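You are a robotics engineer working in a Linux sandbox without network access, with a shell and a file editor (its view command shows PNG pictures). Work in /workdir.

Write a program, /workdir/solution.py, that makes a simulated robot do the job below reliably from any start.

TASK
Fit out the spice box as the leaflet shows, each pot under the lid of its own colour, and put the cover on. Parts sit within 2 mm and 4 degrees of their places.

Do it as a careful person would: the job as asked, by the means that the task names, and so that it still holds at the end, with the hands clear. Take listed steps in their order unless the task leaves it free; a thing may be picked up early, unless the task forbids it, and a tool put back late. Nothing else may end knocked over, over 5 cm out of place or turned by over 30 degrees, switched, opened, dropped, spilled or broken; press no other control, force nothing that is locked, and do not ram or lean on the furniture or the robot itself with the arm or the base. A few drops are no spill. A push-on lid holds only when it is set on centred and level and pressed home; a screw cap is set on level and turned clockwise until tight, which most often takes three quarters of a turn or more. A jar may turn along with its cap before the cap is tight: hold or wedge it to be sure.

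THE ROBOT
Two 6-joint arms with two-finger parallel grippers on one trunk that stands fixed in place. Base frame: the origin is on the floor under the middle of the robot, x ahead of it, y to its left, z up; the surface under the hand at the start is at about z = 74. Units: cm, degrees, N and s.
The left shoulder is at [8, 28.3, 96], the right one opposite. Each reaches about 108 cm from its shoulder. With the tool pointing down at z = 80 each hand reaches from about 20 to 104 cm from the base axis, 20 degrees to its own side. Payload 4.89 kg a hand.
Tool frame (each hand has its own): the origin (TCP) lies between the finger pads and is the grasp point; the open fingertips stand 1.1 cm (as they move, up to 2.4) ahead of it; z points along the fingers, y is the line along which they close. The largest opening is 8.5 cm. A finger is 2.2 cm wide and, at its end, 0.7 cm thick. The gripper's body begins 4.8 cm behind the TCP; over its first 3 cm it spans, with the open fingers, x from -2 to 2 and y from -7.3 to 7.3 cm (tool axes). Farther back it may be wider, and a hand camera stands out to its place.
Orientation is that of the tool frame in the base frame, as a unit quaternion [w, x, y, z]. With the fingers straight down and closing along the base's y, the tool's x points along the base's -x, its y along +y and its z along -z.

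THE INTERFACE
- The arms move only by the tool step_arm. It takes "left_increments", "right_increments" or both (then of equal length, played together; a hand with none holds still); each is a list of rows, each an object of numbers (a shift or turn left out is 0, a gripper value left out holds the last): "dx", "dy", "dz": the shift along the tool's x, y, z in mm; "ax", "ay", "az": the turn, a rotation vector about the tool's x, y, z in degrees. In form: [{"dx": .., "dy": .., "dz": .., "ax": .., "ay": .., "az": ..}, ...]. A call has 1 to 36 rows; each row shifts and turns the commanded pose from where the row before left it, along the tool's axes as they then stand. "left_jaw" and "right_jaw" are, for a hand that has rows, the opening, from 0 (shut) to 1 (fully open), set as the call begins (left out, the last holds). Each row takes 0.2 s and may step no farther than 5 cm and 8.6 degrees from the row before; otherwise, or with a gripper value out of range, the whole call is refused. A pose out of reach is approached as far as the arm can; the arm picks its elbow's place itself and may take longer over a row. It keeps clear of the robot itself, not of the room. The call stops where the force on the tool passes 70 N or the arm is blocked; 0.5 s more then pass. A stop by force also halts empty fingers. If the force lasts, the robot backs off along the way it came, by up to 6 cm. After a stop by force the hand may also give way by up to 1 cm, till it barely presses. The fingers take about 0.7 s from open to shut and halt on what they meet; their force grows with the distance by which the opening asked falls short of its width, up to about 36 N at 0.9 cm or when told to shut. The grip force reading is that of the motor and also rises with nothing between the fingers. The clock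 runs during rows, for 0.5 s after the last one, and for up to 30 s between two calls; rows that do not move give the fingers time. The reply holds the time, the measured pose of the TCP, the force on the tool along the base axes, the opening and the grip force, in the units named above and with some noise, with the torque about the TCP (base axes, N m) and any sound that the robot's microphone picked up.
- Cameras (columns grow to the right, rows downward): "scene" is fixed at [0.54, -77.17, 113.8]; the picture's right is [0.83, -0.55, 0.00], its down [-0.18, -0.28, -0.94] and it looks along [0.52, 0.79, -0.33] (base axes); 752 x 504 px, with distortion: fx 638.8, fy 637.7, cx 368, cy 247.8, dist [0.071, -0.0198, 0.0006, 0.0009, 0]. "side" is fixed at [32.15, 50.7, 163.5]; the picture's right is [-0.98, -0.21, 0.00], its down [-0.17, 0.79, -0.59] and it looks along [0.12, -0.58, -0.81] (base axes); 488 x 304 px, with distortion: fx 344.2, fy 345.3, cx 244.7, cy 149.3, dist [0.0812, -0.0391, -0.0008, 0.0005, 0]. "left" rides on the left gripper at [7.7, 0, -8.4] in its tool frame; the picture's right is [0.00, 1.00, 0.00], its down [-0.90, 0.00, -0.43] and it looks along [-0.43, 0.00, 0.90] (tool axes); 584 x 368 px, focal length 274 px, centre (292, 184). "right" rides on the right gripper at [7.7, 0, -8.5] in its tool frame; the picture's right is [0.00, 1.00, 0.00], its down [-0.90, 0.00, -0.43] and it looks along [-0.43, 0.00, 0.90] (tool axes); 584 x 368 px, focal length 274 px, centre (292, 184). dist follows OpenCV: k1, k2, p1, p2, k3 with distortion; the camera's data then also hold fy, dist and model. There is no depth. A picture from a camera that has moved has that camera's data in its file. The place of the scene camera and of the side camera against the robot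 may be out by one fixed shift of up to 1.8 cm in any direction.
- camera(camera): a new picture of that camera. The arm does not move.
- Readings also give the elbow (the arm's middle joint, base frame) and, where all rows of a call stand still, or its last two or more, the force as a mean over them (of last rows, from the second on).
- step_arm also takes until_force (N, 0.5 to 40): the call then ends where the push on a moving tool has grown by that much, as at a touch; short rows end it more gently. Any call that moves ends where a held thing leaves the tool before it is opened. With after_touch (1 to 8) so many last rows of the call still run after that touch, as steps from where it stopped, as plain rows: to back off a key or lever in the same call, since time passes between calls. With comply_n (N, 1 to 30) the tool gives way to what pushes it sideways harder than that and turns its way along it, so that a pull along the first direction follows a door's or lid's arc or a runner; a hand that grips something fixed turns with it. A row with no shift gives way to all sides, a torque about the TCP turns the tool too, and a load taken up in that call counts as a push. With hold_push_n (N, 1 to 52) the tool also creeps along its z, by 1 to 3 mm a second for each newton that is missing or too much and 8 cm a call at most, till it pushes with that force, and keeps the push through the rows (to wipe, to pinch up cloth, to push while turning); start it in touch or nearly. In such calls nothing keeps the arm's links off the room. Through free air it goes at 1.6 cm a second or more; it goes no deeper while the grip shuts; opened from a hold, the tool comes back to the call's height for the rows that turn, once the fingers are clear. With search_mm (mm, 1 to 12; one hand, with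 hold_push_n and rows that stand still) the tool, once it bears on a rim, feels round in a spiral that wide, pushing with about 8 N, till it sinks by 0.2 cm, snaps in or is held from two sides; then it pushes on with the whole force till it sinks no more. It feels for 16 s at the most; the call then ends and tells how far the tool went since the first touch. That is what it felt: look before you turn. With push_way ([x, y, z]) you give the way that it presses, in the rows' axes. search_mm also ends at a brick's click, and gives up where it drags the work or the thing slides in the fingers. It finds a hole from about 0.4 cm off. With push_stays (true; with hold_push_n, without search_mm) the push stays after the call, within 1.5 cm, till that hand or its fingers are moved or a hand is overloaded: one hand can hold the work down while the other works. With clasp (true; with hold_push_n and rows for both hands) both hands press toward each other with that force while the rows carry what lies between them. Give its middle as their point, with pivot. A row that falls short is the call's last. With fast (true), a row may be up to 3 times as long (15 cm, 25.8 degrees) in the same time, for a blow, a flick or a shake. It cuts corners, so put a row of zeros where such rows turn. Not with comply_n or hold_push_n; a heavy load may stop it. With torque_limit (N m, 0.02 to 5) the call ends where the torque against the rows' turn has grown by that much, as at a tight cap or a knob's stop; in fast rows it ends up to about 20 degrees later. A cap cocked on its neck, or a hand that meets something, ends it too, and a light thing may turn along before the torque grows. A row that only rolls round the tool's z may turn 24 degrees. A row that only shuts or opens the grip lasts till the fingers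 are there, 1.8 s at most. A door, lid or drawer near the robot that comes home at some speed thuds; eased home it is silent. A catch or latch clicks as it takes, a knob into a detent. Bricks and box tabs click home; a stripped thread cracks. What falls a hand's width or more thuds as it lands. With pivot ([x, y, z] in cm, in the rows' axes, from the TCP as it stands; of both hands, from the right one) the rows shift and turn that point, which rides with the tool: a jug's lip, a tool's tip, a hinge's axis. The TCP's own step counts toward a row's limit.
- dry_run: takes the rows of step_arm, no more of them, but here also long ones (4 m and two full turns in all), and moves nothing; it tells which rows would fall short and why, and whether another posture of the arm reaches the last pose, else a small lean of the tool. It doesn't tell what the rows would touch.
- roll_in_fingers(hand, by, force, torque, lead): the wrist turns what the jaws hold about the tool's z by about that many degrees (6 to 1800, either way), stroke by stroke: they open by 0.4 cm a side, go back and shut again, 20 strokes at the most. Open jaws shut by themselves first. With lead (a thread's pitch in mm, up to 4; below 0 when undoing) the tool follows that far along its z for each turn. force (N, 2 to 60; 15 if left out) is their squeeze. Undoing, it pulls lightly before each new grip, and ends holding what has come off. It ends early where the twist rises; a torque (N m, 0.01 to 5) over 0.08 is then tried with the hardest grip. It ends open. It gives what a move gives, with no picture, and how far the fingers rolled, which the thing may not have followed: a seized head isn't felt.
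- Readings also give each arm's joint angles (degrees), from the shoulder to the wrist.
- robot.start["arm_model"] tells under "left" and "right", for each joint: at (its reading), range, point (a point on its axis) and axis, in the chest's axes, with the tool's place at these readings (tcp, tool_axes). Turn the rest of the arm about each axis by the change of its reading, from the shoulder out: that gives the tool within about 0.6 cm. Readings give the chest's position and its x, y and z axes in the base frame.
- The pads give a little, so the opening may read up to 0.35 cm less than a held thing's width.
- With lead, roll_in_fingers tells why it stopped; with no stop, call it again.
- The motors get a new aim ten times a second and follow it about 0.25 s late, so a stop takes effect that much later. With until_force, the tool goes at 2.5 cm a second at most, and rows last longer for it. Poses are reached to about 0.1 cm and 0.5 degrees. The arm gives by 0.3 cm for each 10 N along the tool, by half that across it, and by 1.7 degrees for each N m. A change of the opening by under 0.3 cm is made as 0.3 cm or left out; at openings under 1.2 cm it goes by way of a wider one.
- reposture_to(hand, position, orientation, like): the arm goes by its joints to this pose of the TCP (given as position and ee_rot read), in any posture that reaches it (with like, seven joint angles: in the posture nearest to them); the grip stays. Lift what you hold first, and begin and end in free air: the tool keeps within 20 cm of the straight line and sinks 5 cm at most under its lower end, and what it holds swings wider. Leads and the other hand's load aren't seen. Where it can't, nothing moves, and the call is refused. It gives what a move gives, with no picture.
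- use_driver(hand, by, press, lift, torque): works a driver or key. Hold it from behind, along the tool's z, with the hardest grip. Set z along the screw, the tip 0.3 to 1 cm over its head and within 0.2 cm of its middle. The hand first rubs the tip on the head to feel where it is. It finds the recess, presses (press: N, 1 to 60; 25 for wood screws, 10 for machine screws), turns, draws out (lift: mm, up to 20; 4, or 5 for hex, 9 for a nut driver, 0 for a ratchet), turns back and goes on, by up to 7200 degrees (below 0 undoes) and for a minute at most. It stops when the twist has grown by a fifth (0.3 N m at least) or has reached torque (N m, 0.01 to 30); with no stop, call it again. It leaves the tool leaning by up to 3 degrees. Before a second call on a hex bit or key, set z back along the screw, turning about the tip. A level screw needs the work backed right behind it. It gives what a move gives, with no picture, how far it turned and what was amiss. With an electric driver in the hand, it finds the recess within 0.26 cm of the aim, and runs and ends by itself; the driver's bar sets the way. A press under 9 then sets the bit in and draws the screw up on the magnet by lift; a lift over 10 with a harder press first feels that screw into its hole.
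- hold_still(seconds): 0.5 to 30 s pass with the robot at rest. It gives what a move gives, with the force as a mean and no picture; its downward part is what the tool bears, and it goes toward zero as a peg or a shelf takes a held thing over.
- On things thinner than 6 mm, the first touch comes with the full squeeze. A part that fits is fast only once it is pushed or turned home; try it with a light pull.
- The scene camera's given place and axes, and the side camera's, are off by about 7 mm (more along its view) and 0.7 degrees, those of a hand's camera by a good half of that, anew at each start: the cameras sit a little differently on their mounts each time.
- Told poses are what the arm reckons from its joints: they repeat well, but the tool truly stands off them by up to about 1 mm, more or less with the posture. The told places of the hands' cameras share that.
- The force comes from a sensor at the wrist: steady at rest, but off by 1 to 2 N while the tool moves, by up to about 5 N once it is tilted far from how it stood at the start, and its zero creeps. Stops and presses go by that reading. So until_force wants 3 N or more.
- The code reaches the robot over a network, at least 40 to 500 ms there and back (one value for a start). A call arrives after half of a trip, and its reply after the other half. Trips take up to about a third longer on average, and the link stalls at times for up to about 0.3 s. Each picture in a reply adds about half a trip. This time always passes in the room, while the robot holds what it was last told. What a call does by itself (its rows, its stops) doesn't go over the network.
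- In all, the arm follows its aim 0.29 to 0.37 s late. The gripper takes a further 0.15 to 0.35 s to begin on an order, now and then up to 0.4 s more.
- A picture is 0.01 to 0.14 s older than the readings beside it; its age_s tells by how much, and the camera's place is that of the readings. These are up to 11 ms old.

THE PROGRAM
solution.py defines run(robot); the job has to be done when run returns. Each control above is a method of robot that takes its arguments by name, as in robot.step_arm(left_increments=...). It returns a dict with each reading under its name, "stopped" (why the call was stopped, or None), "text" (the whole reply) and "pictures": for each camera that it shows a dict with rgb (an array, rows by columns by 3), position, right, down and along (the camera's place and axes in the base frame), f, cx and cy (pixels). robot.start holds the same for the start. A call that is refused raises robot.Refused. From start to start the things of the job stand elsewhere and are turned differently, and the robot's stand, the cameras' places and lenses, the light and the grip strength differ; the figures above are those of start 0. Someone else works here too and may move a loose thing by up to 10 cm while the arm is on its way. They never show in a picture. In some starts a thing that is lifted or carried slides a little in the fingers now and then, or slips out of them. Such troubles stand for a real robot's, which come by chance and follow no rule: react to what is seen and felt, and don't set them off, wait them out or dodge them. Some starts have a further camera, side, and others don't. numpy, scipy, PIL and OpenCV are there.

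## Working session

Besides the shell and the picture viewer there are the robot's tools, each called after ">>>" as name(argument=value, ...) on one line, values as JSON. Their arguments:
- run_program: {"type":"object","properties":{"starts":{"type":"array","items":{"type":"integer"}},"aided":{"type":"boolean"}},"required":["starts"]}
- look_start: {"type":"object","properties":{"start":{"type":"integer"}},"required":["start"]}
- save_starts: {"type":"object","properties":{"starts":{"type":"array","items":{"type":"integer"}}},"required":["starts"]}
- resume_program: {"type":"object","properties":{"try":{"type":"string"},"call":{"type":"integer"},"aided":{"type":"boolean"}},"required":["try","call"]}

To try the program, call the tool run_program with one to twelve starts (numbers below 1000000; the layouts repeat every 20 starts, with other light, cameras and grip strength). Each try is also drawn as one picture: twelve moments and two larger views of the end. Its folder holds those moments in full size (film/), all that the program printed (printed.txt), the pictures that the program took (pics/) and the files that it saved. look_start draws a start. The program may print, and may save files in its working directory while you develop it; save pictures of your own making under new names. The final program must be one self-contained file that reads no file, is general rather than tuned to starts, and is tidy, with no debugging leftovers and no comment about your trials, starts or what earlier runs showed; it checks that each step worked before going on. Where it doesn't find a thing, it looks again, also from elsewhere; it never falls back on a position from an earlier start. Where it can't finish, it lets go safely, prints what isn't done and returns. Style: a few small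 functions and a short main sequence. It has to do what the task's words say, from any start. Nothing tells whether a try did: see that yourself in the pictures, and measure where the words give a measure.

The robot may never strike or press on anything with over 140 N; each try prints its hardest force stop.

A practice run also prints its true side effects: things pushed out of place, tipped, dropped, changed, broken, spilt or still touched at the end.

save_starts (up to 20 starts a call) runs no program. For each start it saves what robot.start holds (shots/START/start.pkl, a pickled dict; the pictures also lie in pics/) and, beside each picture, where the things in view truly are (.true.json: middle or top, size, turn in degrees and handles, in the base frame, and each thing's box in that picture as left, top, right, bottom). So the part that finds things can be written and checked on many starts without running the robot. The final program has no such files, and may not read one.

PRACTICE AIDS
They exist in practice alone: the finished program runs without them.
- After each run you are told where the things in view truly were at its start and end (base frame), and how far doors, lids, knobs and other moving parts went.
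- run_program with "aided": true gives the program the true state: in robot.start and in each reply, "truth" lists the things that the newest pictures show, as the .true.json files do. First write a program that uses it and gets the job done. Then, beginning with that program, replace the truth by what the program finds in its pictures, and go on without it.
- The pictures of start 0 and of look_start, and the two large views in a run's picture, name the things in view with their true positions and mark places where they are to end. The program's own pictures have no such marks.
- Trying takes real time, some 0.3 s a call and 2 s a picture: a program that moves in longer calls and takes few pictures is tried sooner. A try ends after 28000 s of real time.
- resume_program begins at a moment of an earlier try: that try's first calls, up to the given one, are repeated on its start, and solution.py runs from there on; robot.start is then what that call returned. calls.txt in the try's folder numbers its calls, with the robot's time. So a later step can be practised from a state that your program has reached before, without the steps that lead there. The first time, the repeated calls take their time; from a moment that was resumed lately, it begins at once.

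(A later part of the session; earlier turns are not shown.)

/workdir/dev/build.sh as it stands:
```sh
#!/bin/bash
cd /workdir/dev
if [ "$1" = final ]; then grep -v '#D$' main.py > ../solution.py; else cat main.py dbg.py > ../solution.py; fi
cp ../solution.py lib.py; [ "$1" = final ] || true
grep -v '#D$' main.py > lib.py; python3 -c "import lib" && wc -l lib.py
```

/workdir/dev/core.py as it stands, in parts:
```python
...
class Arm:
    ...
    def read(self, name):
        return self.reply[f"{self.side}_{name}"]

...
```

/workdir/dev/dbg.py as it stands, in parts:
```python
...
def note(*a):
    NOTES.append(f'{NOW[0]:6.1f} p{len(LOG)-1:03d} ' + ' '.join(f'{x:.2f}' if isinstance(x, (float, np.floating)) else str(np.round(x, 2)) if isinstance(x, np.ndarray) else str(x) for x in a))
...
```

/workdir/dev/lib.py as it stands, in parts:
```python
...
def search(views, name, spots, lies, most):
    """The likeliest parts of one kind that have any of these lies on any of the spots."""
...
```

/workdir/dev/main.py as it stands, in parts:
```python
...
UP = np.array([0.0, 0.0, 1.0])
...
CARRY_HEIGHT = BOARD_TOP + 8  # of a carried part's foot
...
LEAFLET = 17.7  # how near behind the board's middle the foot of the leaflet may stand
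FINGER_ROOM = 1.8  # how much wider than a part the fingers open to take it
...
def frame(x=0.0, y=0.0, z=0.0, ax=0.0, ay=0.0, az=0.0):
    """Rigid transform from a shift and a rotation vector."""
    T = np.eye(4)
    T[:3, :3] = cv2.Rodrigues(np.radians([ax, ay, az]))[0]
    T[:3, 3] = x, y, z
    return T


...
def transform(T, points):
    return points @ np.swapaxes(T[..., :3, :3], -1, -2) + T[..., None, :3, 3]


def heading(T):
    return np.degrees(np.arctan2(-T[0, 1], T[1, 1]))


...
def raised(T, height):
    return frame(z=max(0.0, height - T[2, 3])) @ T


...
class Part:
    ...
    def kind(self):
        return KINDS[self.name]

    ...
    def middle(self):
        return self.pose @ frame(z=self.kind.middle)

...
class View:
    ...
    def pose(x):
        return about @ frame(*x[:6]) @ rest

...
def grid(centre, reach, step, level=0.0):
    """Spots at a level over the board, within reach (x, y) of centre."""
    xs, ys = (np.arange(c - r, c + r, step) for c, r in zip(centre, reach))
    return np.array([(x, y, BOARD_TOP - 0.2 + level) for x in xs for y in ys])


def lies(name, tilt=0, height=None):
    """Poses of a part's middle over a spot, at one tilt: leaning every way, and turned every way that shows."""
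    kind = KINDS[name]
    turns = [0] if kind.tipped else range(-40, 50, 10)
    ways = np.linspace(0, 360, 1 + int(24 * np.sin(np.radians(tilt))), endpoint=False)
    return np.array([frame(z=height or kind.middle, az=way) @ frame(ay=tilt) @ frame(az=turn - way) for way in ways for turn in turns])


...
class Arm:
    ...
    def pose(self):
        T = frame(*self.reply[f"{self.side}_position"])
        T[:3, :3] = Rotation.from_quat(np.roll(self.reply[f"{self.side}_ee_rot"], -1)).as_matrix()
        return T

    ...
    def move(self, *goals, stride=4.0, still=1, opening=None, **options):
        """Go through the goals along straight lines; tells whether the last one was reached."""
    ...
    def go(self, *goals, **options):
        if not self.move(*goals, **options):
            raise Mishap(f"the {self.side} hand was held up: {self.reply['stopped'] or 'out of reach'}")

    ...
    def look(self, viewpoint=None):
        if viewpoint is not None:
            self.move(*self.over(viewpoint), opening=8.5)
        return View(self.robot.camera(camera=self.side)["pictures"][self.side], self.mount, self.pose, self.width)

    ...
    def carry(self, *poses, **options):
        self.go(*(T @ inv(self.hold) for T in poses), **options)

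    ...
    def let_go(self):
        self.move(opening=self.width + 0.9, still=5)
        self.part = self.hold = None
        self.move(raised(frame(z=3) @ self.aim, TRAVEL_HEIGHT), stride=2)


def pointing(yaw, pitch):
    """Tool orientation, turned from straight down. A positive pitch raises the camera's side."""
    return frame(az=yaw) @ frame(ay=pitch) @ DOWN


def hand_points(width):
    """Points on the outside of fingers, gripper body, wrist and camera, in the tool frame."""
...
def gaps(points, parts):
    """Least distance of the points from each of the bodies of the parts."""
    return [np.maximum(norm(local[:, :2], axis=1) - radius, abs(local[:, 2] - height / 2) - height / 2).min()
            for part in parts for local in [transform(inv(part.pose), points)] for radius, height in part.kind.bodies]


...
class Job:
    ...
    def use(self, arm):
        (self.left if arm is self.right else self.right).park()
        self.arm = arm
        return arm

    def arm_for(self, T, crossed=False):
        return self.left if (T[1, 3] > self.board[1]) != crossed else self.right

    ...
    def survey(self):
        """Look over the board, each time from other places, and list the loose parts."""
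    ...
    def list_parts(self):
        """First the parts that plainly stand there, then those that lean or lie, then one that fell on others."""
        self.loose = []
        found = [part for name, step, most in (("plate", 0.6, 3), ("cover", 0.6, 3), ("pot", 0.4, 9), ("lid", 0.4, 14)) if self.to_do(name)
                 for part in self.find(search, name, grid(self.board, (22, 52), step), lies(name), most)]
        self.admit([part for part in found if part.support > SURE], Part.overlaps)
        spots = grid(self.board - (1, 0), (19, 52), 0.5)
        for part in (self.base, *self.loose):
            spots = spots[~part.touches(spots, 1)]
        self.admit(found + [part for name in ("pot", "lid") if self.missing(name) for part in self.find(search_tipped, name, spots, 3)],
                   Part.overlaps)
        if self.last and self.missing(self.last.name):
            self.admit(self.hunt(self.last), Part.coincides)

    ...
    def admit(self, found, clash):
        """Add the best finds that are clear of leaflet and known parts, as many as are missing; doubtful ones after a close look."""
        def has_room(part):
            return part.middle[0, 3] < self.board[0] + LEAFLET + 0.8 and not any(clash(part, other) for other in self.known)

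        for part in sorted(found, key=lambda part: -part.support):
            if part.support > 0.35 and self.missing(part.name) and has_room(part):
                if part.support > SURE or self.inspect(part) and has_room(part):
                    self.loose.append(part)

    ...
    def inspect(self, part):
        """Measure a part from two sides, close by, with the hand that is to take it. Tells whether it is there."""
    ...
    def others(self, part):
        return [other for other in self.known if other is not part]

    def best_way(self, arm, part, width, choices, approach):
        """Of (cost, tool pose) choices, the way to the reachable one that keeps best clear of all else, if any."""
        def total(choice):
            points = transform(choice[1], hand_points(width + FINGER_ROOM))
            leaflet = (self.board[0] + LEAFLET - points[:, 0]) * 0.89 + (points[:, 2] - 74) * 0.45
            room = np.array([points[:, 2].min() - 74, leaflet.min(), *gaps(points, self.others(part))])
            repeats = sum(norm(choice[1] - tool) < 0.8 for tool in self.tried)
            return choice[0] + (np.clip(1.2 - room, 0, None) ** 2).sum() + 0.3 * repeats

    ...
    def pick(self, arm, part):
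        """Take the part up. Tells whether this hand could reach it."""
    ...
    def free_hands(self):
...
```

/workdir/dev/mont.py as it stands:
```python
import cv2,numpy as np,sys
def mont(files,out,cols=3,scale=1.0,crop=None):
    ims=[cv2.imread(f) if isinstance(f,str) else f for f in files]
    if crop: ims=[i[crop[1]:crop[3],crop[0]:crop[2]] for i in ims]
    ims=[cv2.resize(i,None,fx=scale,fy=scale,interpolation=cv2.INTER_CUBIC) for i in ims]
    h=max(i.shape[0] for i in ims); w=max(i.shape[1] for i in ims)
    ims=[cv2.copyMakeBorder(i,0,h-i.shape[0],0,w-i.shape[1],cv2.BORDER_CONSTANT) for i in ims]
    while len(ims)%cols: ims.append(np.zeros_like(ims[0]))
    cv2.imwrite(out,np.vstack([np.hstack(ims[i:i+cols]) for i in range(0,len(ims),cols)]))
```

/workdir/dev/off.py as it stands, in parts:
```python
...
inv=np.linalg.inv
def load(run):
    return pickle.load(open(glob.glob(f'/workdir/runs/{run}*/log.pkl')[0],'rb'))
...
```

```bash
cd /workdir; cut -c1-200 runs/025_start82/calls.txt | awk '{print $4}' | sort | uniq -c; grep -n dry_run runs/025_start82/calls.txt | tr '\n' ';' | cut -c1-900; echo; ls runs | grep 024; for r in runs/024_*; do echo $r; grep -h " found \| inspect" $r/notes.txt | python3 -c "
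import sys,re
for l in sys.stdin:
    m=re.search(r'\[(.*?)\]',l); v=list(map(float,m.group(1).split()))
    print(v[0], l.strip()[:170])
" | sort -rn | head -8 | cut -d' ' -f2-; grep -h calibrated $r/notes.txt | head -1 | cut -c1-80; done
```

```text
    621 camera
      3 dry_run
     19 hold_still
    697 step_arm
61:61 118.1 s dry_run;84:84 164.2 s dry_run;564:564 1432.9 s dry_run;

024_start64
024_start67
024_start70
runs/024_start64
1921.6 p343  inspect [74.65 19.64 75.18 8.23 57.04 -3.73] 0.69 moved [1.23 0.47 -0.01 -2.77 2.13 20.78] lid None
1903.7 p339  inspect [74.55 32.30 76.64 -26.15 -112.59 -10.25] 0.45 moved [1.62 -2.19 2.83 -50.42 -149.45 -33.03] lid None
1617.2 p286  inspect [74.50 20.98 77.68 -23.56 -117.63 1.15] 0.59 moved [-0.42 -0.36 1.93 0.53 179.77 3.31] lid None
1913.0 p341  inspect [73.89 19.63 76.26 0.25 55.80 -24.18] 0.54 moved [0.79 -0.73 2.19 12.40 11.06 -23.81] lid None
1913.0 p341  found lid [73.89 19.63 76.26 0.25 55.80 -24.18] 0.42 None
1571.2 p276  inspect [73.88 32.88 76.95 -21.74 -113.05 1.51] 0.45 moved [0.78 1.33 3.92 62.38 -146.72 0.40] lid [ 0.12 -0.22  0.03 -0.06]
792.4 p127  inspect [73.26 8.48 76.63 30.38 -113.27 -9.32] 0.61 moved [-0.20 -0.15 1.06 -0.00 179.82 -0.20] lid None
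1799.7 p320  inspect [73.18 32.93 75.69 24.85 -110.32 3.80] 0.56 moved [3.28 1.72 1.46 -1.02 -153.95 4.16] lid None
  20.4 p006 calibrated [53.46 4.92 74.96 -0.01 0.01 0.46] 0.89 [0.08 0.24 0.03 0
runs/024_start67
503.3 p083  inspect [93.82 21.96 79.74 4.92 168.14 1.51] 0.20 moved [-3.72 0.28 4.58 2.70 129.24 4.90] pot None
503.3 p083  found lid [92.16 16.97 74.83 -0.07 -1.62 -0.00] 0.72 [ 0.51 -0.28  0.23 -0.08]
503.3 p083  found pot [92.13 26.89 74.85 0.05 0.03 -0.53] 0.84 [-0.18 -0.29 -0.43 -0.19]
232.4 p042  found pot [92.13 26.89 74.90 0.25 -0.10 0.17] 0.85 [-0.17 -0.31 -0.4  -0.2 ]
1058.7 p152  found lid [92.13 16.98 74.84 0.42 -1.07 -0.00] 0.71 [ 0.51 -0.29  0.23 -0.08]
96.8 p025  found pot [92.11 26.87 74.88 0.02 -0.19 -0.18] 0.85 [-0.16 -0.27 -0.44 -0.19]
232.4 p042  found lid [92.09 16.93 74.76 -1.02 1.74 -0.00] 0.67 [ 0.51 -0.28  0.25 -0.08]
339.2 p062  found pot [92.08 26.89 74.88 -0.03 0.17 -0.10] 0.87 [-0.19 -0.31 -0.49 -0.19]
  23.9 p006 calibrated [78.60 0.19 74.98 -0.04 -0.27 0.06] 0.91 [0.12 -0.13 0.37
runs/024_start70
1064.6 p169  inspect [66.40 26.93 75.03 -10.21 63.20 23.09] 0.47 moved [1.47 1.29 0.01 -2.77 22.18 -1.24] lid None
1084.0 p173  inspect [63.46 12.03 74.50 0.04 19.61 -0.01] 0.93 moved [0.01 -0.01 -0.00 0.32 -0.16 -0.00] lid [ 0.45 -0.22  0.3  -0.03]
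1074.7 p171  inspect [63.45 12.03 74.50 -0.28 19.77 0.05] 0.92 moved [0.01 -0.06 0.07 -0.26 -0.88 0.00] lid [ 0.46 -0.23  0.3  -0.03]
1074.7 p171  found lid [63.45 12.03 74.50 -0.28 19.77 0.05] 0.45 [ 0.46 -0.23  0.3  -0.03]
89.7 p025  found lid [61.06 7.87 74.66 1.39 0.50 0.28] 0.60 [ 0.45 -0.22  0.22 -0.04]
188.3 p040  found lid [61.06 7.88 74.71 1.61 -0.46 2.84] 0.61 [ 0.44 -0.22  0.21 -0.04]
458.5 p079  inspect [61.05 7.88 74.79 0.37 0.55 0.34] 0.89 moved [-0.03 -0.00 0.16 -1.33 -0.06 -0.00] lid [ 0.45 -0.2   0.35 -0.01]
458.5 p079  found lid [61.05 7.88 74.79 0.37 0.55 0.34] 0.58 [ 0.45 -0.2   0.35 -0.01]
  21.6 p006 calibrated [48.67 -0.04 75.06 -0.21 -0.33 -0.08] 0.97 [0.02 0.43 0.1
```

```bash
cd /workdir; cat dev/off.py; cat dev/drops.txt; ls dev; ls shots | head -30
```

```text
import pickle,json,glob,numpy as np,cv2,time
from mont import mont
import lib as S
np.set_printoptions(precision=2,suppress=True,linewidth=200)
inv=np.linalg.inv
def load(run):
    return pickle.load(open(glob.glob(f'/workdir/runs/{run}*/log.pkl')[0],'rb'))
def view(l):
    v=S.View(l['picture'],l['mount'],l['tool'],l['width']); v.rgb=l['picture']['rgb']; v.tool=l['tool']; v.tag=l['tag']; v.width=l['width']; return v
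def truth(s):
    th={}
    for f in glob.glob(f'/workdir/shots/{s%20}/pics/*.true.json'):
        for t in json.load(open(f))['things']: th[t['name']]=t
    return th
def fmt(T): return '[' + ' '.join(f'{x:.2f}' for x in S.unframe(T)) + ']'
def draw(v,items=(),scale=1,centre=None,size=None,gamma=1):
    rgb=v.rgb if gamma==1 else (255*(v.rgb/255.)**gamma).astype(np.uint8)
    o=np.zeros(2)
    if centre is not None:
        c=np.round(centre if len(centre)==2 else v.project(np.array([centre]))[0]).astype(int); o=c-size//2
        rgb=cv2.warpAffine(rgb,np.float32([[1,0,-o[0]],[0,1,-o[1]]]),(size,size))
    im=cv2.resize(rgb[...,::-1],None,fx=scale,fy=scale,interpolation=cv2.INTER_CUBIC)
    for (shape,T),col in zip(items,[(0,0,255),(0,255,0),(255,128,0),(255,0,255)]*9):
        p,n,seen=S.outline(v,shape,T)
        for q in p[seen]: cv2.circle(im,tuple(((q-o+.5)*scale*8-4).astype(int).tolist()),8+scale,col,-1,cv2.LINE_AA,3)
    return im

# practice only: let go of parts over the box or over other parts, then recover; the truth is logged
ROBOT, TRUTH, DROPPED = [], {}, set()
_look2 = Arm.look
def _lk2(self, viewpoint=None):
    if viewpoint is not None: self.move(*self.over(viewpoint), opening=8.5)
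    reply = self.robot.camera(camera=self.side)
    for t in reply.get('truth', ()): TRUTH[t['name']] = t
    v = View(reply['pictures'][self.side], self.mount, self.pose, self.width)
    LOG[-1].update(side=self.side, hold=self.hold, base=self.base, part=self.part and self.part.name, truth=reply.get('truth'))
    return v
Arm.look = _lk2
_insert = Job.insert
CHANCE = dict(plate=0.7, pot=0.35, lid=0.35, cover=1)
def _ins(self, arm, colour):
    key = arm.part.name, colour
    rng = np.random.default_rng([int(abs(arm.robot.start['left_position'][0]) * 100), int(self.board[0] * 1000), STEPS.index(key)])
    if key not in DROPPED and rng.random() < CHANCE[key[0]]:
        DROPPED.add(key)
        T = raised(self.place_of(arm, colour), CARRY_HEIGHT)
        way = (T - arm.pose @ arm.hold)[:2, 3]; way /= norm(way)
        target = T[:2, 3] + rng.uniform(-1.5, 1.5, 2) - way * rng.uniform(0, 7 if colour else 11)
        T[:2, 3] = target - way * 4
        arm.carry(T, stride=3)
        arm.move(frame(*way * 10) @ arm.aim, stride=2, opening=arm.width + 1.5)
        note('DROP', key, target)
        arm.grip = 9
        raise Mishap('practice drop')
    return _insert(self, arm, colour)
Job.insert = _ins
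_hunt = Job.hunt
def _hn(self, lost):
    name = lost.name
    known = [(p.name, unframe(p.pose).round(2).tolist()) for p in self.known]
    out = _hunt(self, lost)
    ts = [{k: t.get(k) for k in ('name', 'centre', 'tilt')} for n, t in TRUTH.items() if n.endswith(name) and not any(p.name == name and norm((p.pose @ frame(z=t['size'][2] / 2))[:3, 3] - t['centre']) < 1 for p in self.known)]
    note('HUNT', name, dict(trail=lost.pose[:3, 3].round(1).tolist(), truth=ts, known=known))
    shown_ = []
    for p in sorted(out, key=lambda p: -p.support):
        if len(shown_) < 3 and not any(norm((p.middle - q.middle)[:3, 3]) < 0.5 for q in shown_) and not any(p.coincides(q) for q in self.known):
            shown_.append(p); note(' cand', p.middle[:3, 3].round(1), round(np.degrees(np.arccos(p.pose[2, 2]))), p.support, p.tint)
    return out
Job.hunt = _hn
CAL.pkl
CANDS.pkl
COL.pkl
FOUND.pkl
HOLD_lid.pkl
HOLD_pot.pkl
P.pkl
P2.pkl
ROWS.pkl
SPOTS.pkl
TINT.pkl
a2.py
a3.py
acc.py
bstat.py
build.sh
c1.py
c2.py
c3.py
c4.py
c5.py
c6.py
c7.py
c8.py
cands.py
cev.py
cev2.py
core.py
dbg.py
drops.txt
dstat.py
e1.py
e2.py
e3.py
e4.py
e4a.txt
e4b.txt
exp.txt
exp2.py
exp2.txt
exp3.py
exp4.txt
exp_slip.txt
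explore1.py
ext.py
final_v8.py
geo.py
h1.py
h2.py
h3.py
head.py
hunts
insp.py
lib.py
lidev.py
lidev2.py
lidset.py
m1.py
m2.py
m3.py
main.py
main_v1.py
main_v2.py
main_v3.py
main_v4.py
main_v5.py
main_v6.py
main_v7.py
main_v8.py
mont.py
off.py
prologue.txt
show.sh
slips.py
slips2.py
sol_drops.py
srch.py
t1.py
t10.py
t2.py
t3.py
t4.py
t5.py
t6.py
t7.py
t8.py
t9.py
tlist.py
tlist2.py
tpot.py
tpot2.py
tsearch.py
u1.py
u2.py
u3.py
v1.py
v2.py
0
1
10
11
12
13
14
15
16
17
18
19
2
3
4
5
6
7
8
9
```

```bash
cd /workdir/runs/025_start82; sed -n 555,575p calls.txt; cd /workdir/dev; cat mont.py; python3 - <<'E'
import cv2,glob,numpy as np,json
fs=sorted(glob.glob('/workdir/runs/025_start82/pics/*.png'),key=lambda f:int(f.split('/')[-1].split('_')[0]))
sel=[f for f in fs if 556<=int(f.split('/')[-1].split('_')[0])<=570]
print(sel)
ims=[cv2.imread(f) for f in sel[-6:]]
for f,im in zip(sel[-6:],ims):
    cv2.putText(im,f.split('/')[-1],(5,20),0,0.6,(0,255,255),2)
    print(f.split('/')[-1],json.load(open(f[:-4]+'.json')).get('position'))
while len(ims)%2: ims.append(ims[0]*0)
cv2.imwrite('/tmp/a.png',np.vstack([np.hstack(ims[i:i+2]) for i in range(0,len(ims),2)]))
E
python3 - <<'E'
import json,glob
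for s in range(20):
    th={}
    for f in glob.glob(f'/workdir/shots/{s}/pics/*.true.json'):
        for t in json.load(open(f))['things']: th[t['name']]=t
    l=th.get('spice box leaflet'); b=th['blue felt board']
    print(s,b['centre'],b['size'], l and (l['centre'],l['size'],{k:v for k,v in l.items() if k not in('name','centre','size','box')}))
E
```

```text
555 1414.3 s camera
556 1419.0 s step_arm
557 1419.0 s camera
558 1423.3 s step_arm
559 1423.4 s camera
560 1428.0 s step_arm
561 1428.1 s camera
562 1432.4 s step_arm
563 1432.5 s camera
564 1432.9 s dry_run
565 1435.8 s step_arm
566 1435.8 s camera
567 1438.0 s step_arm
568 1440.1 s step_arm
569 1441.8 s step_arm
570 1446.1 s step_arm
571 1449.4 s step_arm
572 1449.5 s camera
573 1451.4 s step_arm
574 1451.4 s camera
575 1453.5 s step_arm
import cv2,numpy as np,sys
def mont(files,out,cols=3,scale=1.0,crop=None):
    ims=[cv2.imread(f) if isinstance(f,str) else f for f in files]
    if crop: ims=[i[crop[1]:crop[3],crop[0]:crop[2]] for i in ims]
    ims=[cv2.resize(i,None,fx=scale,fy=scale,interpolation=cv2.INTER_CUBIC) for i in ims]
    h=max(i.shape[0] for i in ims); w=max(i.shape[1] for i in ims)
    ims=[cv2.copyMakeBorder(i,0,h-i.shape[0],0,w-i.shape[1],cv2.BORDER_CONSTANT) for i in ims]
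    while len(ims)%cols: ims.append(np.zeros_like(ims[0]))
    cv2.imwrite(out,np.vstack([np.hstack(ims[i:i+cols]) for i in range(0,len(ims),cols)]))
['/workdir/runs/025_start82/pics/557_right.png', '/workdir/runs/025_start82/pics/559_right.png', '/workdir/runs/025_start82/pics/562_left.png', '/workdir/runs/025_start82/pics/564_left.png', '/workdir/runs/025_start82/pics/566_left.png', '/workdir/runs/025_start82/pics/568_left.png', '/workdir/runs/025_start82/pics/570_left.png']
559_right.png [44.98, -9.52, 105.12]
562_left.png [33.29, 17.41, 104.79]
564_left.png [50.27, 17.41, 104.76]
566_left.png [50.26, 39.46, 104.64]
568_left.png [33.31, 39.42, 104.69]
570_left.png [40.1, 21.36, 104.77]
0 [46.5, 0.0, 74.4] [74.0, 32.0, 0.9] ([82.9, -6.0, 87.3], [42.0, 19.3, 26.5], {'yaw': -96.0, 'tilt': 0, 'foot_top_z': [74.0, 100.5]})
1 [66.5, 0.0, 74.4] [74.0, 32.0, 0.9] None
2 [51.5, 5.0, 74.4] [74.0, 32.0, 0.9] ([85.8, 7.5, 87.3], [42.0, 19.3, 26.5], {'yaw': -86.0, 'tilt': 0, 'foot_top_z': [74.0, 100.5]})
3 [46.5, -5.0, 74.4] [74.0, 32.0, 0.9] ([79.7, -5.5, 87.3], [42.0, 19.3, 26.5], {'yaw': -81.0, 'tilt': 0, 'foot_top_z': [74.0, 100.5]})
4 [51.5, 5.0, 74.4] [74.0, 32.0, 0.9] ([82.0, 16.9, 87.3], [42.0, 19.3, 26.5], {'yaw': -81.0, 'tilt': 0, 'foot_top_z': [74.0, 100.5]})
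5 [46.5, -10.0, 74.4] [74.0, 32.0, 0.9] ([81.9, -7.1, 87.3], [42.0, 19.3, 26.5], {'yaw': -86.0, 'tilt': 0, 'foot_top_z': [74.0, 100.5]})
6 [71.5, -5.0, 74.4] [74.0, 32.0, 0.9] None
7 [76.5, 0.0, 74.4] [74.0, 32.0, 0.9] None
8 [46.5, 0.0, 74.4] [74.0, 32.0, 0.9] ([83.6, -1.2, 87.3], [42.0, 19.3, 26.5], {'yaw': -91.0, 'tilt': 0, 'foot_top_z': [74.0, 100.5]})
9 [51.5, -5.0, 74.4] [74.0, 32.0, 0.9] ([84.6, -16.0, 87.3], [42.0, 19.3, 26.5], {'yaw': -105.0, 'tilt': 0, 'foot_top_z': [74.0, 100.5]})
10 [46.5, 0.0, 74.4] [74.0, 32.0, 0.9] ([81.2, 12.5, 87.3], [42.0, 19.3, 26.5], {'yaw': -75.0, 'tilt': 0, 'foot_top_z': [74.0, 100.5]})
11 [46.5, 10.0, 74.4] [74.0, 32.0, 0.9] ([79.4, 11.7, 87.3], [42.0, 19.3, 26.5], {'yaw': -90.0, 'tilt': 0, 'foot_top_z': [74.0, 100.5]})
12 [56.5, 10.0, 74.4] [74.0, 32.0, 0.9] ([90.4, 9.4, 87.3], [42.0, 19.3, 26.5], {'yaw': -97.0, 'tilt': 0, 'foot_top_z': [74.0, 100.5]})
13 [76.5, 0.0, 74.4] [74.0, 32.0, 0.9] None
14 [56.5, 5.0, 74.4] [74.0, 32.0, 0.9] ([87.7, 2.5, 87.3], [42.0, 19.3, 26.5], {'yaw': -83.0, 'tilt': 0, 'foot_top_z': [74.0, 100.5]})
15 [66.5, 0.0, 74.4] [74.0, 32.0, 0.9] ([97.7, 5.4, 87.3], [42.0, 19.3, 26.5], {'yaw': -93.0, 'tilt': 0, 'foot_top_z': [74.0, 100.5]})
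16 [56.5, -5.0, 74.4] [74.0, 32.0, 0.9] ([89.8, -14.3, 87.3], [42.0, 19.3, 26.5], {'yaw': -76.0, 'tilt': 0, 'foot_top_z': [74.0, 100.5]})
17 [71.5, -5.0, 74.4] [74.0, 32.0, 0.9] None
18 [51.5, 10.0, 74.4] [74.0, 32.0, 0.9] ([86.9, 0.1, 87.3], [42.0, 19.3, 26.5], {'yaw': -110.0, 'tilt': 0, 'foot_top_z': [74.0, 100.5]})
19 [51.5, -5.0, 74.4] [74.0, 32.0, 0.9] ([84.5, -17.8, 87.3], [42.0, 19.3, 26.5], {'yaw': -84.0, 'tilt': 0, 'foot_top_z': [74.0, 100.5]})
```

View /tmp/a.png

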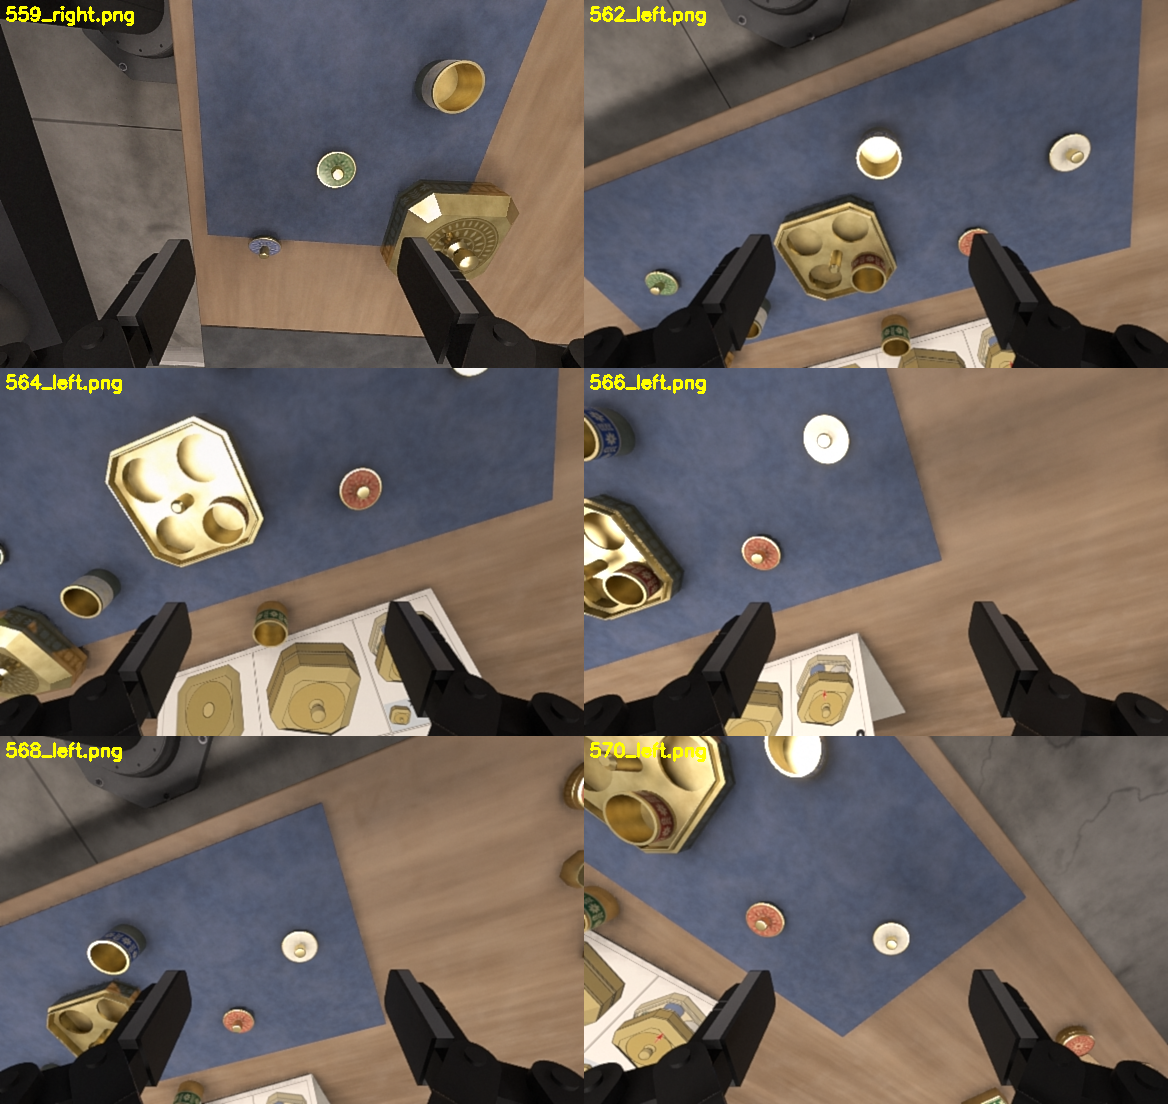

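```bash
cd /workdir/runs/025_start82; cat pics/559_right.json; python3 - <<'E'
import cv2,glob,numpy as np,json
fs=sorted(glob.glob('pics/*.png'),key=lambda f:int(f.split('/')[-1].split('_')[0]))[4:]
cams=[l.split() for l in open('calls.txt') if 'camera' in l]
print(len(fs),len(cams))
sel=[f for f,c in zip(fs,cams) if 559<=int(c[0])<=566]
ims=[cv2.imread(f) for f in sel]
for f,im in zip(sel,ims):
    cv2.putText(im,f.split('/')[-1],(5,20),0,0.6,(0,255,255),2)
    print(f,json.load(open(f[:-4]+'.json')).get('position'))
cv2.imwrite('/tmp/a.png',np.vstack([np.hstack(ims[i:i+2]) for i in range(0,len(ims),2)]))
E
```

```text
{"position": [44.98, -9.52, 105.12], "right": [0.996, 0.0893, -0.0027], "down": [0.0817, -0.897, 0.4344], "along": [0.0364, -0.4328, -0.9008], "f": 274.4, "cx": 292.0, "cy": 184.0, "age_s": 0.045}621 621
pics/611_right.png [50.84, -3.9, 93.74]
pics/613_right.png [55.63, 8.94, 93.5]
pics/615_right.png [50.78, -4.38, 93.5]
pics/618_right.png [57.55, -8.79, 90.36]
```

View /tmp/a.png

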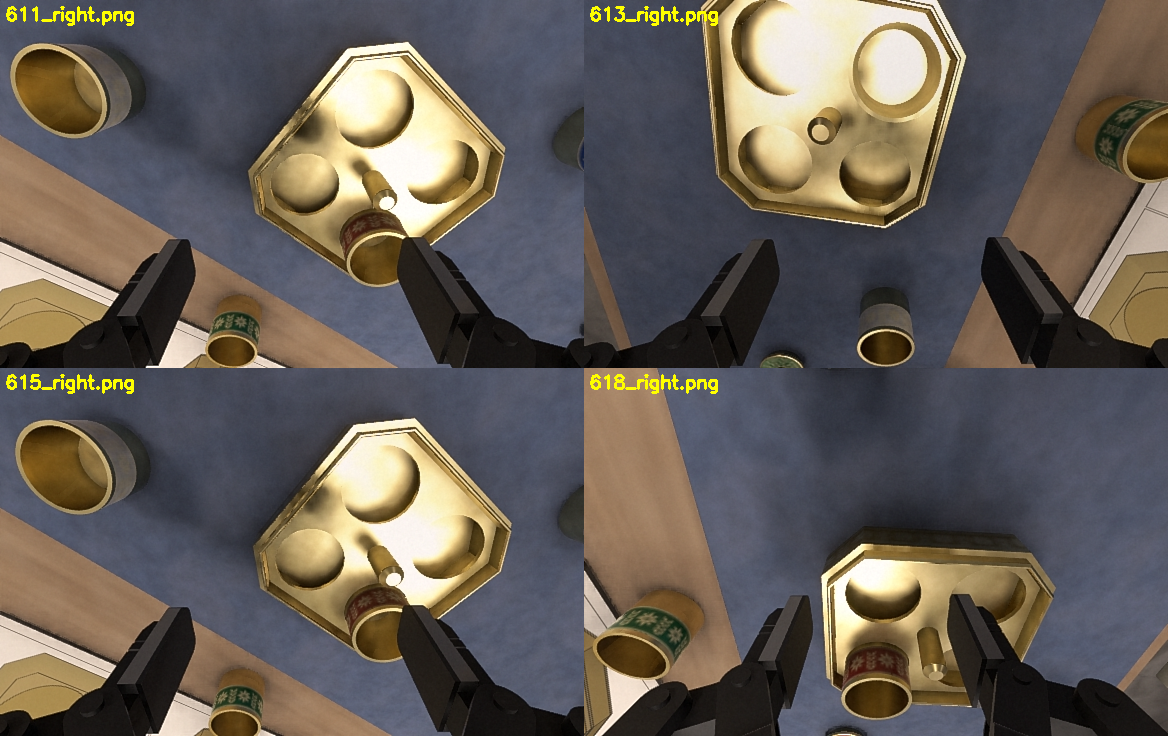

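```bash
cd /workdir/dev && python3 - <<'E'
s=open('main.py').read()
s=s.replace("""grid(self.board, (22, 52), step), lies(name), most)]""","""grid(self.board + (3, 0), (25, 52), step), lies(name), most)]""")
s=s.replace('''        """Add the best finds that are clear of leaflet and known parts, as many as are missing; doubtful ones after a close look."""
        def has_room(part):
            return part.middle[0, 3] < self.board[0] + LEAFLET + 0.8 and not any(clash(part, other) for other in self.known)
''','''        """Add the best finds that are clear of known parts, as many as are missing; doubtful ones after a close look."""
        def has_room(part):
            drawn_on_leaflet = part.middle[0, 3] > self.board[0] + LEAFLET + 0.8 and part.pose[2, 2] < 0.85
            return not drawn_on_leaflet and not any(clash(part, other) for other in self.known)
''')
s=s.replace('''        def total(choice):
            points = transform(choice[1], hand_points(width + FINGER_ROOM))
            leaflet = (self.board[0] + LEAFLET - points[:, 0]) * 0.89 + (points[:, 2] - 74) * 0.45
''','''        leaflet_foot = max(self.board[0] + LEAFLET, part.middle[0, 3] + 2)

        def total(choice):
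            points = transform(choice[1], hand_points(width + FINGER_ROOM))
            leaflet = (leaflet_foot - points[:, 0]) * 0.89 + (points[:, 2] - 74) * 0.45
''')
open('main.py','w').write(s)
E
diff main.py main_v8.py; cat e4.py; tail -25 e4a.txt; ./build.sh
```

```text
598c598
<                  for part in self.find(search, name, grid(self.board + (3, 0), (25, 52), step), lies(name), most)]
---
>                  for part in self.find(search, name, grid(self.board, (22, 52), step), lies(name), most)]
620c620
<         """Add the best finds that are clear of known parts, as many as are missing; doubtful ones after a close look."""
---
>         """Add the best finds that are clear of leaflet and known parts, as many as are missing; doubtful ones after a close look."""
622,623c622
<             drawn_on_leaflet = part.middle[0, 3] > self.board[0] + LEAFLET + 0.8 and part.pose[2, 2] < 0.85
<             return not drawn_on_leaflet and not any(clash(part, other) for other in self.known)
---
>             return part.middle[0, 3] < self.board[0] + LEAFLET + 0.8 and not any(clash(part, other) for other in self.known)
688,689d686
<         leaflet_foot = max(self.board[0] + LEAFLET, part.middle[0, 3] + 2)
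< 
692c689
<             leaflet = (leaflet_foot - points[:, 0]) * 0.89 + (points[:, 2] - 74) * 0.45
---
>             leaflet = (self.board[0] + LEAFLET - points[:, 0]) * 0.89 + (points[:, 2] - 74) * 0.45
from off import *
import sys,re
# offline: the first survey of each run through list_parts, with the close look replaced by the truth
class A:
    def __init__(s,sign): s.sign=sign
for f in sorted(glob.glob('../runs/'+sys.argv[1])):
    L=pickle.load(open(f+'/log.pkl','rb')); th=truth(int(f.split('start')[1]))
    V=[view(l) for l in L if l['tag'].startswith('_lk/survey')][:12]
    J=S.Job.__new__(S.Job); J.right,J.left=A(-1),A(1); J.views={J.right:V[:6],J.left:V[6:]}
    b=th['spice box base']['centre']; J.base=S.Part('base',S.frame(b[0],b[1],74.9)); J.board=np.array(b[:2])-(2,0); J.fitted={}; J.last=None
    def real(p): return [n for n,t in th.items() if n.endswith(p.name) and np.linalg.norm(np.subtract(t['centre'][:2],p.middle[:2,3]))<1.2]
    asked=[]
    J.inspect=lambda p: asked.append((p.name,round(p.support,2),bool(real(p)))) or bool(real(p))
    J.list_parts()
    wrong=[(n,c,real(J.choose(n,c))) for n,c in S.STEPS if not J.missing(n) and c and not any(c in r for r in real(J.choose(n,c)))]
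    print(f[8:],len(J.loose),'false',[p.name for p in J.loose if not real(p)],'asked',asked,'unknown',[p.name for p in J.loose if p.tint is None and p.kind.tipped],'wrong',wrong,flush=True)
022_start50 10 false [] asked [] unknown [] wrong []
022_start52 10 false [] asked [('lid', np.float64(0.54), True)] unknown [] wrong []
022_start54 10 false [] asked [('lid', np.float64(0.6), True), ('lid', np.float64(0.57), True)] unknown [] wrong []
022_start55 10 false [] asked [('lid', np.float64(0.59), True)] unknown [] wrong []
022_start57 10 false [] asked [] unknown [] wrong []
022_start58 10 false [] asked [] unknown [] wrong []
022_start59 10 false [] asked [] unknown [] wrong []
022_start60 10 false [] asked [('lid', np.float64(0.52), True)] unknown [] wrong []
022_start61 10 false [] asked [('lid', np.float64(0.57), True)] unknown [] wrong []
022_start63 10 false [] asked [] unknown [] wrong []
840 lib.py
```

```bash
cd /workdir/dev && cat > far.txt <<'E'

# practice only: the robot itself puts some parts on the bare table behind the board, then does the job
LEAF = {51.5: (85.8, 7.5, -86), 46.5: (83.6, -1.2, -91), 56.5: (89.8, -14.3, -76), 66.5: (97.7, 5.4, -93), 71.5: (200, 0, -90)}
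_assemble = Job.assemble
def _as(self):
    lx, ly, yaw = LEAF[min(LEAF, key=lambda x: abs(x - self.board[0]))]
    Lf = inv(frame(lx, ly, 0, az=yaw + 90))
    rng = np.random.default_rng(int(self.board[0] * 1000))
    parts = [p for p in self.loose if p.name in ('cover', 'plate')] + list(rng.permutation([p for p in self.loose if p.name == 'pot'])[:2]) \
        + list(rng.permutation([p for p in self.loose if p.name == 'lid'])[:3])
    for part in parts:
        r = part.kind.radius
        for _ in range(3000):
            spot = np.r_[self.board + (rng.uniform(16.3 + r, 26), rng.uniform(-36, 36)), 74.0]
            if r > 3 and norm(spot[:2] - part.pose[:2, 3]) > 19: continue
            q = transform(Lf, spot[None])[0]
            if spot[0] > 94: continue
            if not (q[0] < -9.65 - r - 1.2 or abs(q[1]) > 21 + r + 9): continue
            if min(gaps(spot[None] + 1.2 * UP, self.others(part))) < r + 4: continue
            break
        else:
            note('NOSPOT', part.name); continue
        self.arm = self.use(self.arm_for(part.pose))
        if not self.inspect(part) or not self.pick(self.arm, part):
            continue
        arm = self.arm
        T = frame(*spot) @ pointing(0, 0) @ arm.hold
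        T[:3, :3] = frame(az=heading(T))[:3, :3]; T[:3, 3] = spot
        mid = raised(T, CARRY_HEIGHT).copy(); mid[0, 3] = self.board[0] + 8
        arm.carry(raised(arm.pose @ arm.hold, CARRY_HEIGHT), mid, raised(T, CARRY_HEIGHT - 2), frame(z=1.5) @ T, stride=2)
        arm.move(frame(z=-2.5) @ arm.aim, stride=0.2, until_force=4)
        part.pose = T
        arm.let_go()
        arm.go(frame(x=self.board[0] + 8 - arm.aim[0, 3]) @ arm.aim)
        note('PUT', part.name, spot)
    self.last = None
    self.free_hands()
    self.survey()
    _assemble(self)
Job.assemble = _as
E
cat main.py dbg.py far.txt > ../solution.py; (timeout 550 python3 e4.py '022*' > e4a.txt &  timeout 550 python3 e4.py '023*' > e4b.txt; wait); cat e4a.txt e4b.txt
```

```text
022_start50 10 false [] asked [] unknown [] wrong []
022_start52 10 false [] asked [('lid', np.float64(0.54), True)] unknown [] wrong []
022_start54 10 false [] asked [('lid', np.float64(0.6), True), ('lid', np.float64(0.57), True)] unknown [] wrong []
022_start55 10 false [] asked [('lid', np.float64(0.59), True)] unknown [] wrong []
022_start57 10 false [] asked [] unknown [] wrong []
022_start58 10 false [] asked [] unknown [] wrong []
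022_start59 10 false [] asked [] unknown [] wrong []
022_start60 10 false [] asked [('lid', np.float64(0.52), True)] unknown [] wrong []
022_start61 10 false [] asked [('lid', np.float64(0.57), True)] unknown [] wrong []
022_start63 10 false [] asked [] unknown [] wrong []
023_start61 10 false [] asked [('lid', np.float64(0.59), True), ('lid', np.float64(0.55), True), ('lid', np.float64(0.54), True)] unknown [] wrong []
023_start62 10 false [] asked [] unknown [] wrong []
023_start64 10 false [] asked [] unknown [] wrong []
023_start65 10 false [] asked [] unknown [] wrong []
023_start66 10 false [] asked [] unknown [] wrong []
023_start67 10 false [] asked [] unknown [] wrong []
023_start68 10 false [] asked [('pot', np.float64(0.44), False), ('pot', np.float64(0.43), True)] unknown [] wrong []
023_start69 10 false [] asked [] unknown [] wrong []
023_start71 10 false [] asked [] unknown [] wrong []
023_start73 10 false [] asked [('lid', np.float64(0.5), True)] unknown [] wrong []
```

>>> run_program(starts=[62,68,36,55], aided=true)

```text
start 62: the program ran to its end; ended at 264 s after 112 calls; force stops 0; side effects: none; picture: runs/026_start62/film.png
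truly, at the start (base frame, cm): well plate middle [63.4, 35.7, 76.5], turned -40.0 degrees; red spice pot middle [38.6, -4.4, 77.0], turned -109.0 degrees; red pot lid middle [58.9, 22.2, 76.0], turned 148.0 degrees; green spice pot middle [68.4, 1.6, 76.8], turned 2.0 degrees; green pot lid middle [50.8, -21.2, 76.0], turned -57.0 degrees; blue spice pot middle [42.3, 14.7, 77.0], turned 46.0 degrees; blue pot lid middle [43.1, -33.1, 75.7], turned 2.0 degrees; white spice pot middle [59.6, -11.3, 77.0], turned -86.0 degrees; white pot lid middle [50.2, 34.5, 76.0], turned 70.0 degrees; spice box cover middle [65.4, -28.5, 78.2], turned -90.0 degrees; spice box base middle [53.5, 5.0, 76.4], turned -90.0 degrees; spice box leaflet middle [85.8, 7.5, 87.3], turned -86.0 degrees; blue felt board middle [51.5, 5.0, 74.4], turned -90.0 degrees
truly, at the end (base frame, cm): well plate middle [63.4, 35.7, 76.5], turned -40.0 degrees; red spice pot middle [71.7, 13.9, 76.1], turned -109.0 degrees; red pot lid middle [58.9, 22.2, 76.0], turned 148.0 degrees; green spice pot middle [68.4, 1.6, 76.8], turned 2.0 degrees; green pot lid middle [50.8, -21.2, 76.0], turned -57.0 degrees; blue spice pot middle [42.5, 14.4, 77.0], turned 40.0 degrees; blue pot lid middle [43.1, -33.1, 75.7], turned 2.0 degrees; white spice pot middle [59.6, -11.3, 77.0], turned -86.0 degrees; white pot lid middle [50.2, 34.5, 76.0], turned 70.0 degrees; spice box cover middle [76.9, -31.0, 77.5], turned -95.0 degrees; red pill case middle [43.0, 67.5, 74.9], turned 90.0 degrees; brass paperweight middle [52.0, 67.5, 74.8], turned 100.0 degrees; brown mailer right inner wall middle [48.0, 75.4, 74.1], turned to 0.0 degrees (shut 90.0, open 0.0); green trinket case middle [62.0, 71.0, 74.8],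 turned -96.0 degrees; brown mailer right wall top middle [48.0, 78.5, 74.1], turned to 0.0 degrees (shut 90.0, open 0.0); brown mailer right outer wall middle [48.0, 81.8, 74.1], turned to -0.0 degrees (shut 90.0, open 0.0)
truly, parts that move: brown mailer right inner wall turns from 90 (shut) to 0 (open) degrees: 0 at the start, 0 to 0 on the way, 0 at the end; brown mailer right wall top turns from 90 (shut) to 0 (open) degrees: 0 at the start, 0 to 0 on the way, 0 at the end; brown mailer right outer wall turns from 90 (shut) to 0 (open) degrees: -0 at the start, -0 to -0 on the way, -0 at the end
Stopped: the left hand was held up: stopped in row 5 (left hand): the held thing left the tool; the commanded pose is now the measured one. Not done: plate, red pot, green pot, blue pot, white pot, red lid, green lid, blue lid, white lid, cover.

start 68: the program ran to its end; ended at 275 s after 116 calls; force stops 0; side effects: none; picture: runs/026_start68/film.png
truly, at the start (base frame, cm): well plate middle [49.3, 36.5, 76.5], turned -17.0 degrees; red spice pot middle [29.6, -18.8, 76.8], turned 66.0 degrees; red pot lid middle [31.5, 27.5, 76.0], turned 156.0 degrees; green spice pot middle [44.9, -18.3, 77.0], turned 86.0 degrees; green pot lid middle [31.5, -33.2, 76.0], turned 0.0 degrees; blue spice pot middle [31.1, 16.0, 77.0], turned -77.0 degrees; blue pot lid middle [43.4, -36.6, 76.0], turned 77.0 degrees; white spice pot middle [61.7, 4.7, 77.0], turned -165.0 degrees; white pot lid middle [35.1, 3.4, 76.0], turned -151.0 degrees; spice box cover middle [58.9, -21.3, 78.4], turned 73.0 degrees; spice box leaflet middle [83.6, -1.2, 87.3], turned -91.0 degrees; spice box base middle [48.5, 0.0, 76.4], turned -90.0 degrees; blue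 felt board middle [46.5, 0.0, 74.4], turned -90.0 degrees
truly, at the end (base frame, cm): well plate middle [49.3, 36.5, 76.5], turned -17.0 degrees; red spice pot middle [29.6, -18.8, 76.8], turned 66.0 degrees; red pot lid middle [31.5, 27.5, 76.0], turned 156.0 degrees; green spice pot middle [35.9, -5.8, 77.0], turned 87.0 degrees; green pot lid middle [31.5, -33.2, 76.0], turned 0.0 degrees; blue spice pot middle [66.0, 27.6, 76.1], turned -77.0 degrees; blue pot lid middle [43.4, -36.6, 76.0], turned 77.0 degrees; white spice pot middle [61.7, 4.7, 77.0], turned -165.0 degrees; white pot lid middle [35.1, 3.4, 76.0], turned -151.0 degrees; spice box cover middle [58.9, -21.3, 78.4], turned 73.0 degrees
truly, parts that move: brown mailer right inner wall turns from 90 (shut) to 0 (open) degrees: 0 at the start, 0 to 0 on the way, 0 at the end
Stopped: the right hand was held up: out of reach. Not done: plate, red pot, green pot, blue pot, white pot, red lid, green lid, blue lid, white lid, cover.

start 36: the program ran to its end; ended at 206 s after 88 calls; force stops 0; side effects: none; picture: runs/026_start36/film.png
truly, at the start (base frame, cm): well plate middle [66.7, 26.7, 76.5], turned 35.0 degrees; red spice pot middle [50.1, -27.7, 77.0], turned -75.0 degrees; red pot lid middle [67.6, 7.2, 76.0], turned -135.0 degrees; green spice pot middle [39.5, -5.2, 76.8], turned 136.0 degrees; green pot lid middle [42.2, -14.8, 76.0], turned -161.0 degrees; blue spice pot middle [44.3, 33.0, 76.7], turned -8.0 degrees; blue pot lid middle [64.7, -20.9, 76.0], turned 133.0 degrees; white spice pot middle [58.9, 8.9, 77.0], turned 118.0 degrees; white pot lid middle [52.0, 20.5, 76.0], turned -95.0 degrees; spice box cover middle [59.4, -41.4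, 78.4], turned -17.0 degrees; spice box base middle [58.5, -5.0, 76.4], turned -90.0 degrees; blue felt board middle [56.5, -5.0, 74.4], turned -90.0 degrees; spice box leaflet middle [89.8, -14.3, 87.3], turned -76.0 degrees; brass paperweight middle [57.0, 57.5, 74.8], turned 100.0 degrees; red pill case middle [48.0, 57.5, 74.9], turned 90.0 degrees
truly, at the end (base frame, cm): well plate middle [79.9, 21.8, 75.6], turned 35.0 degrees; red spice pot middle [50.1, -27.7, 77.0], turned -75.0 degrees; red pot lid middle [67.6, 7.2, 76.0], turned -135.0 degrees; green spice pot middle [39.5, -5.2, 76.8], turned 136.0 degrees; green pot lid middle [42.2, -14.8, 76.0], turned -161.0 degrees; blue spice pot middle [44.3, 33.0, 76.7], turned -8.0 degrees; blue pot lid middle [64.7, -20.9, 76.0], turned 133.0 degrees; white spice pot middle [45.9, 1.3, 77.0], turned 117.0 degrees; white pot lid middle [52.0, 20.5, 76.0], turned -95.0 degrees; spice box cover middle [59.4, -41.4, 78.4], turned -17.0 degrees; red pill case middle [48.0, 57.5, 74.9], turned 90.0 degrees; brass paperweight middle [57.0, 57.5, 74.8], turned 100.0 degrees
truly, parts that move: brown mailer right inner wall turns from 90 (shut) to 0 (open) degrees: 0 at the start, 0 to 0 on the way, 0 at the end
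Stopped: the left hand was held up: out of reach. Not done: plate, red pot, green pot, blue pot, white pot, red lid, green lid, blue lid, white lid, cover.

start 55: the program ran to its end; ended at 211 s after 97 calls; force stops 0; side effects: none; picture: runs/026_start55/film.png
truly, at the start (base frame, cm): well plate middle [75.6, 30.6, 76.5], turned 77.0 degrees; red spice pot middle [50.7, -10.8, 77.0], turned -83.0 degrees; red pot lid middle [57.8, 38.6, 75.6], turned -58.0 degrees; green spice pot middle [56.0, 6.3, 77.0], turned 166.0 degrees; green pot lid middle [79.3, -9.4, 76.0], turned -4.0 degrees; blue spice pot middle [51.8, -0.7, 77.0], turned 14.0 degrees; blue pot lid middle [50.9, -34.1, 76.0], turned -87.0 degrees; white spice pot middle [67.9, -19.4, 77.0], turned 67.0 degrees; white pot lid middle [78.6, 15.3, 76.0], turned -56.0 degrees; spice box cover middle [69.8, -35.9, 78.4], turned -85.0 degrees; brass paperweight middle [67.0, 62.5, 74.8], turned 100.0 degrees; red pill case middle [58.0, 62.5, 74.9], turned 90.0 degrees; spice box base middle [68.5, 0.0, 76.4], turned -90.0 degrees; blue felt board middle [66.5, 0.0, 74.4], turned -90.0 degrees; green trinket case middle [77.0, 66.0, 74.8], turned -96.0 degrees; brown mailer right inner wall middle [63.0, 70.3, 74.1], turned to 0.0 degrees (shut 90.0, open 0.0)
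truly, at the end (base frame, cm): well plate middle [75.6, 30.6, 76.5], turned 77.0 degrees; red spice pot middle [50.7, -10.8, 77.0], turned -83.0 degrees; red pot lid middle [57.8, 38.6, 75.6], turned -58.0 degrees; green spice pot middle [55.8, 8.4, 77.0], turned 166.0 degrees; green pot lid middle [79.3, -9.4, 76.0], turned -4.0 degrees; blue spice pot middle [51.8, -0.7, 77.0], turned 14.0 degrees; blue pot lid middle [50.9, -34.1, 76.0], turned -87.0 degrees; white spice pot middle [86.2, -36.0, 76.1], turned 67.0 degrees; white pot lid middle [78.6, 15.3, 76.0], turned -56.0 degrees; spice box cover middle [69.8, -35.9, 78.4], turned -85.0 degrees; red pill case middle [58.0, 62.5, 74.9], turned 90.0 degrees; brass paperweight middle [67.0, 62.5, 74.8], turned 100.0 degrees; brown mailer right inner wall middle [63.0, 70.3, 74.1], turned to 0.0 degrees (shut 90.0, open 0.0); brown mailer right front ear middle [54.6, 77.5, 74.1], turned to -0.0 degrees (shut 90.0, open 0.0); brown mailer right wall top middle [63.0, 73.5, 74.1], turned to 0.0 degrees (shut 90.0, open 0.0); brown mailer right outer wall middle [63.0, 76.7, 74.1], turned to -0.0 degrees (shut 90.0, open 0.0)
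truly, parts that move: brown mailer right inner wall turns from 90 (shut) to 0 (open) degrees: 0 at the start, 0 to 0 on the way, 0 at the end; brown mailer right front ear turns from 90 (shut) to 0 (open) degrees: -0 at the start, -0 to -0 on the way, -0 at the end; brown mailer right wall top turns from 90 (shut) to 0 (open) degrees: 0 at the start, 0 to 0 on the way, 0 at the end; brown mailer right outer wall turns from 90 (shut) to 0 (open) degrees: -0 at the start, -0 to -0 on the way, -0 at the end
Stopped: the left hand was held up: out of reach. Not done: plate, red pot, green pot, blue pot, white pot, red lid, green lid, blue lid, white lid, cover.
```

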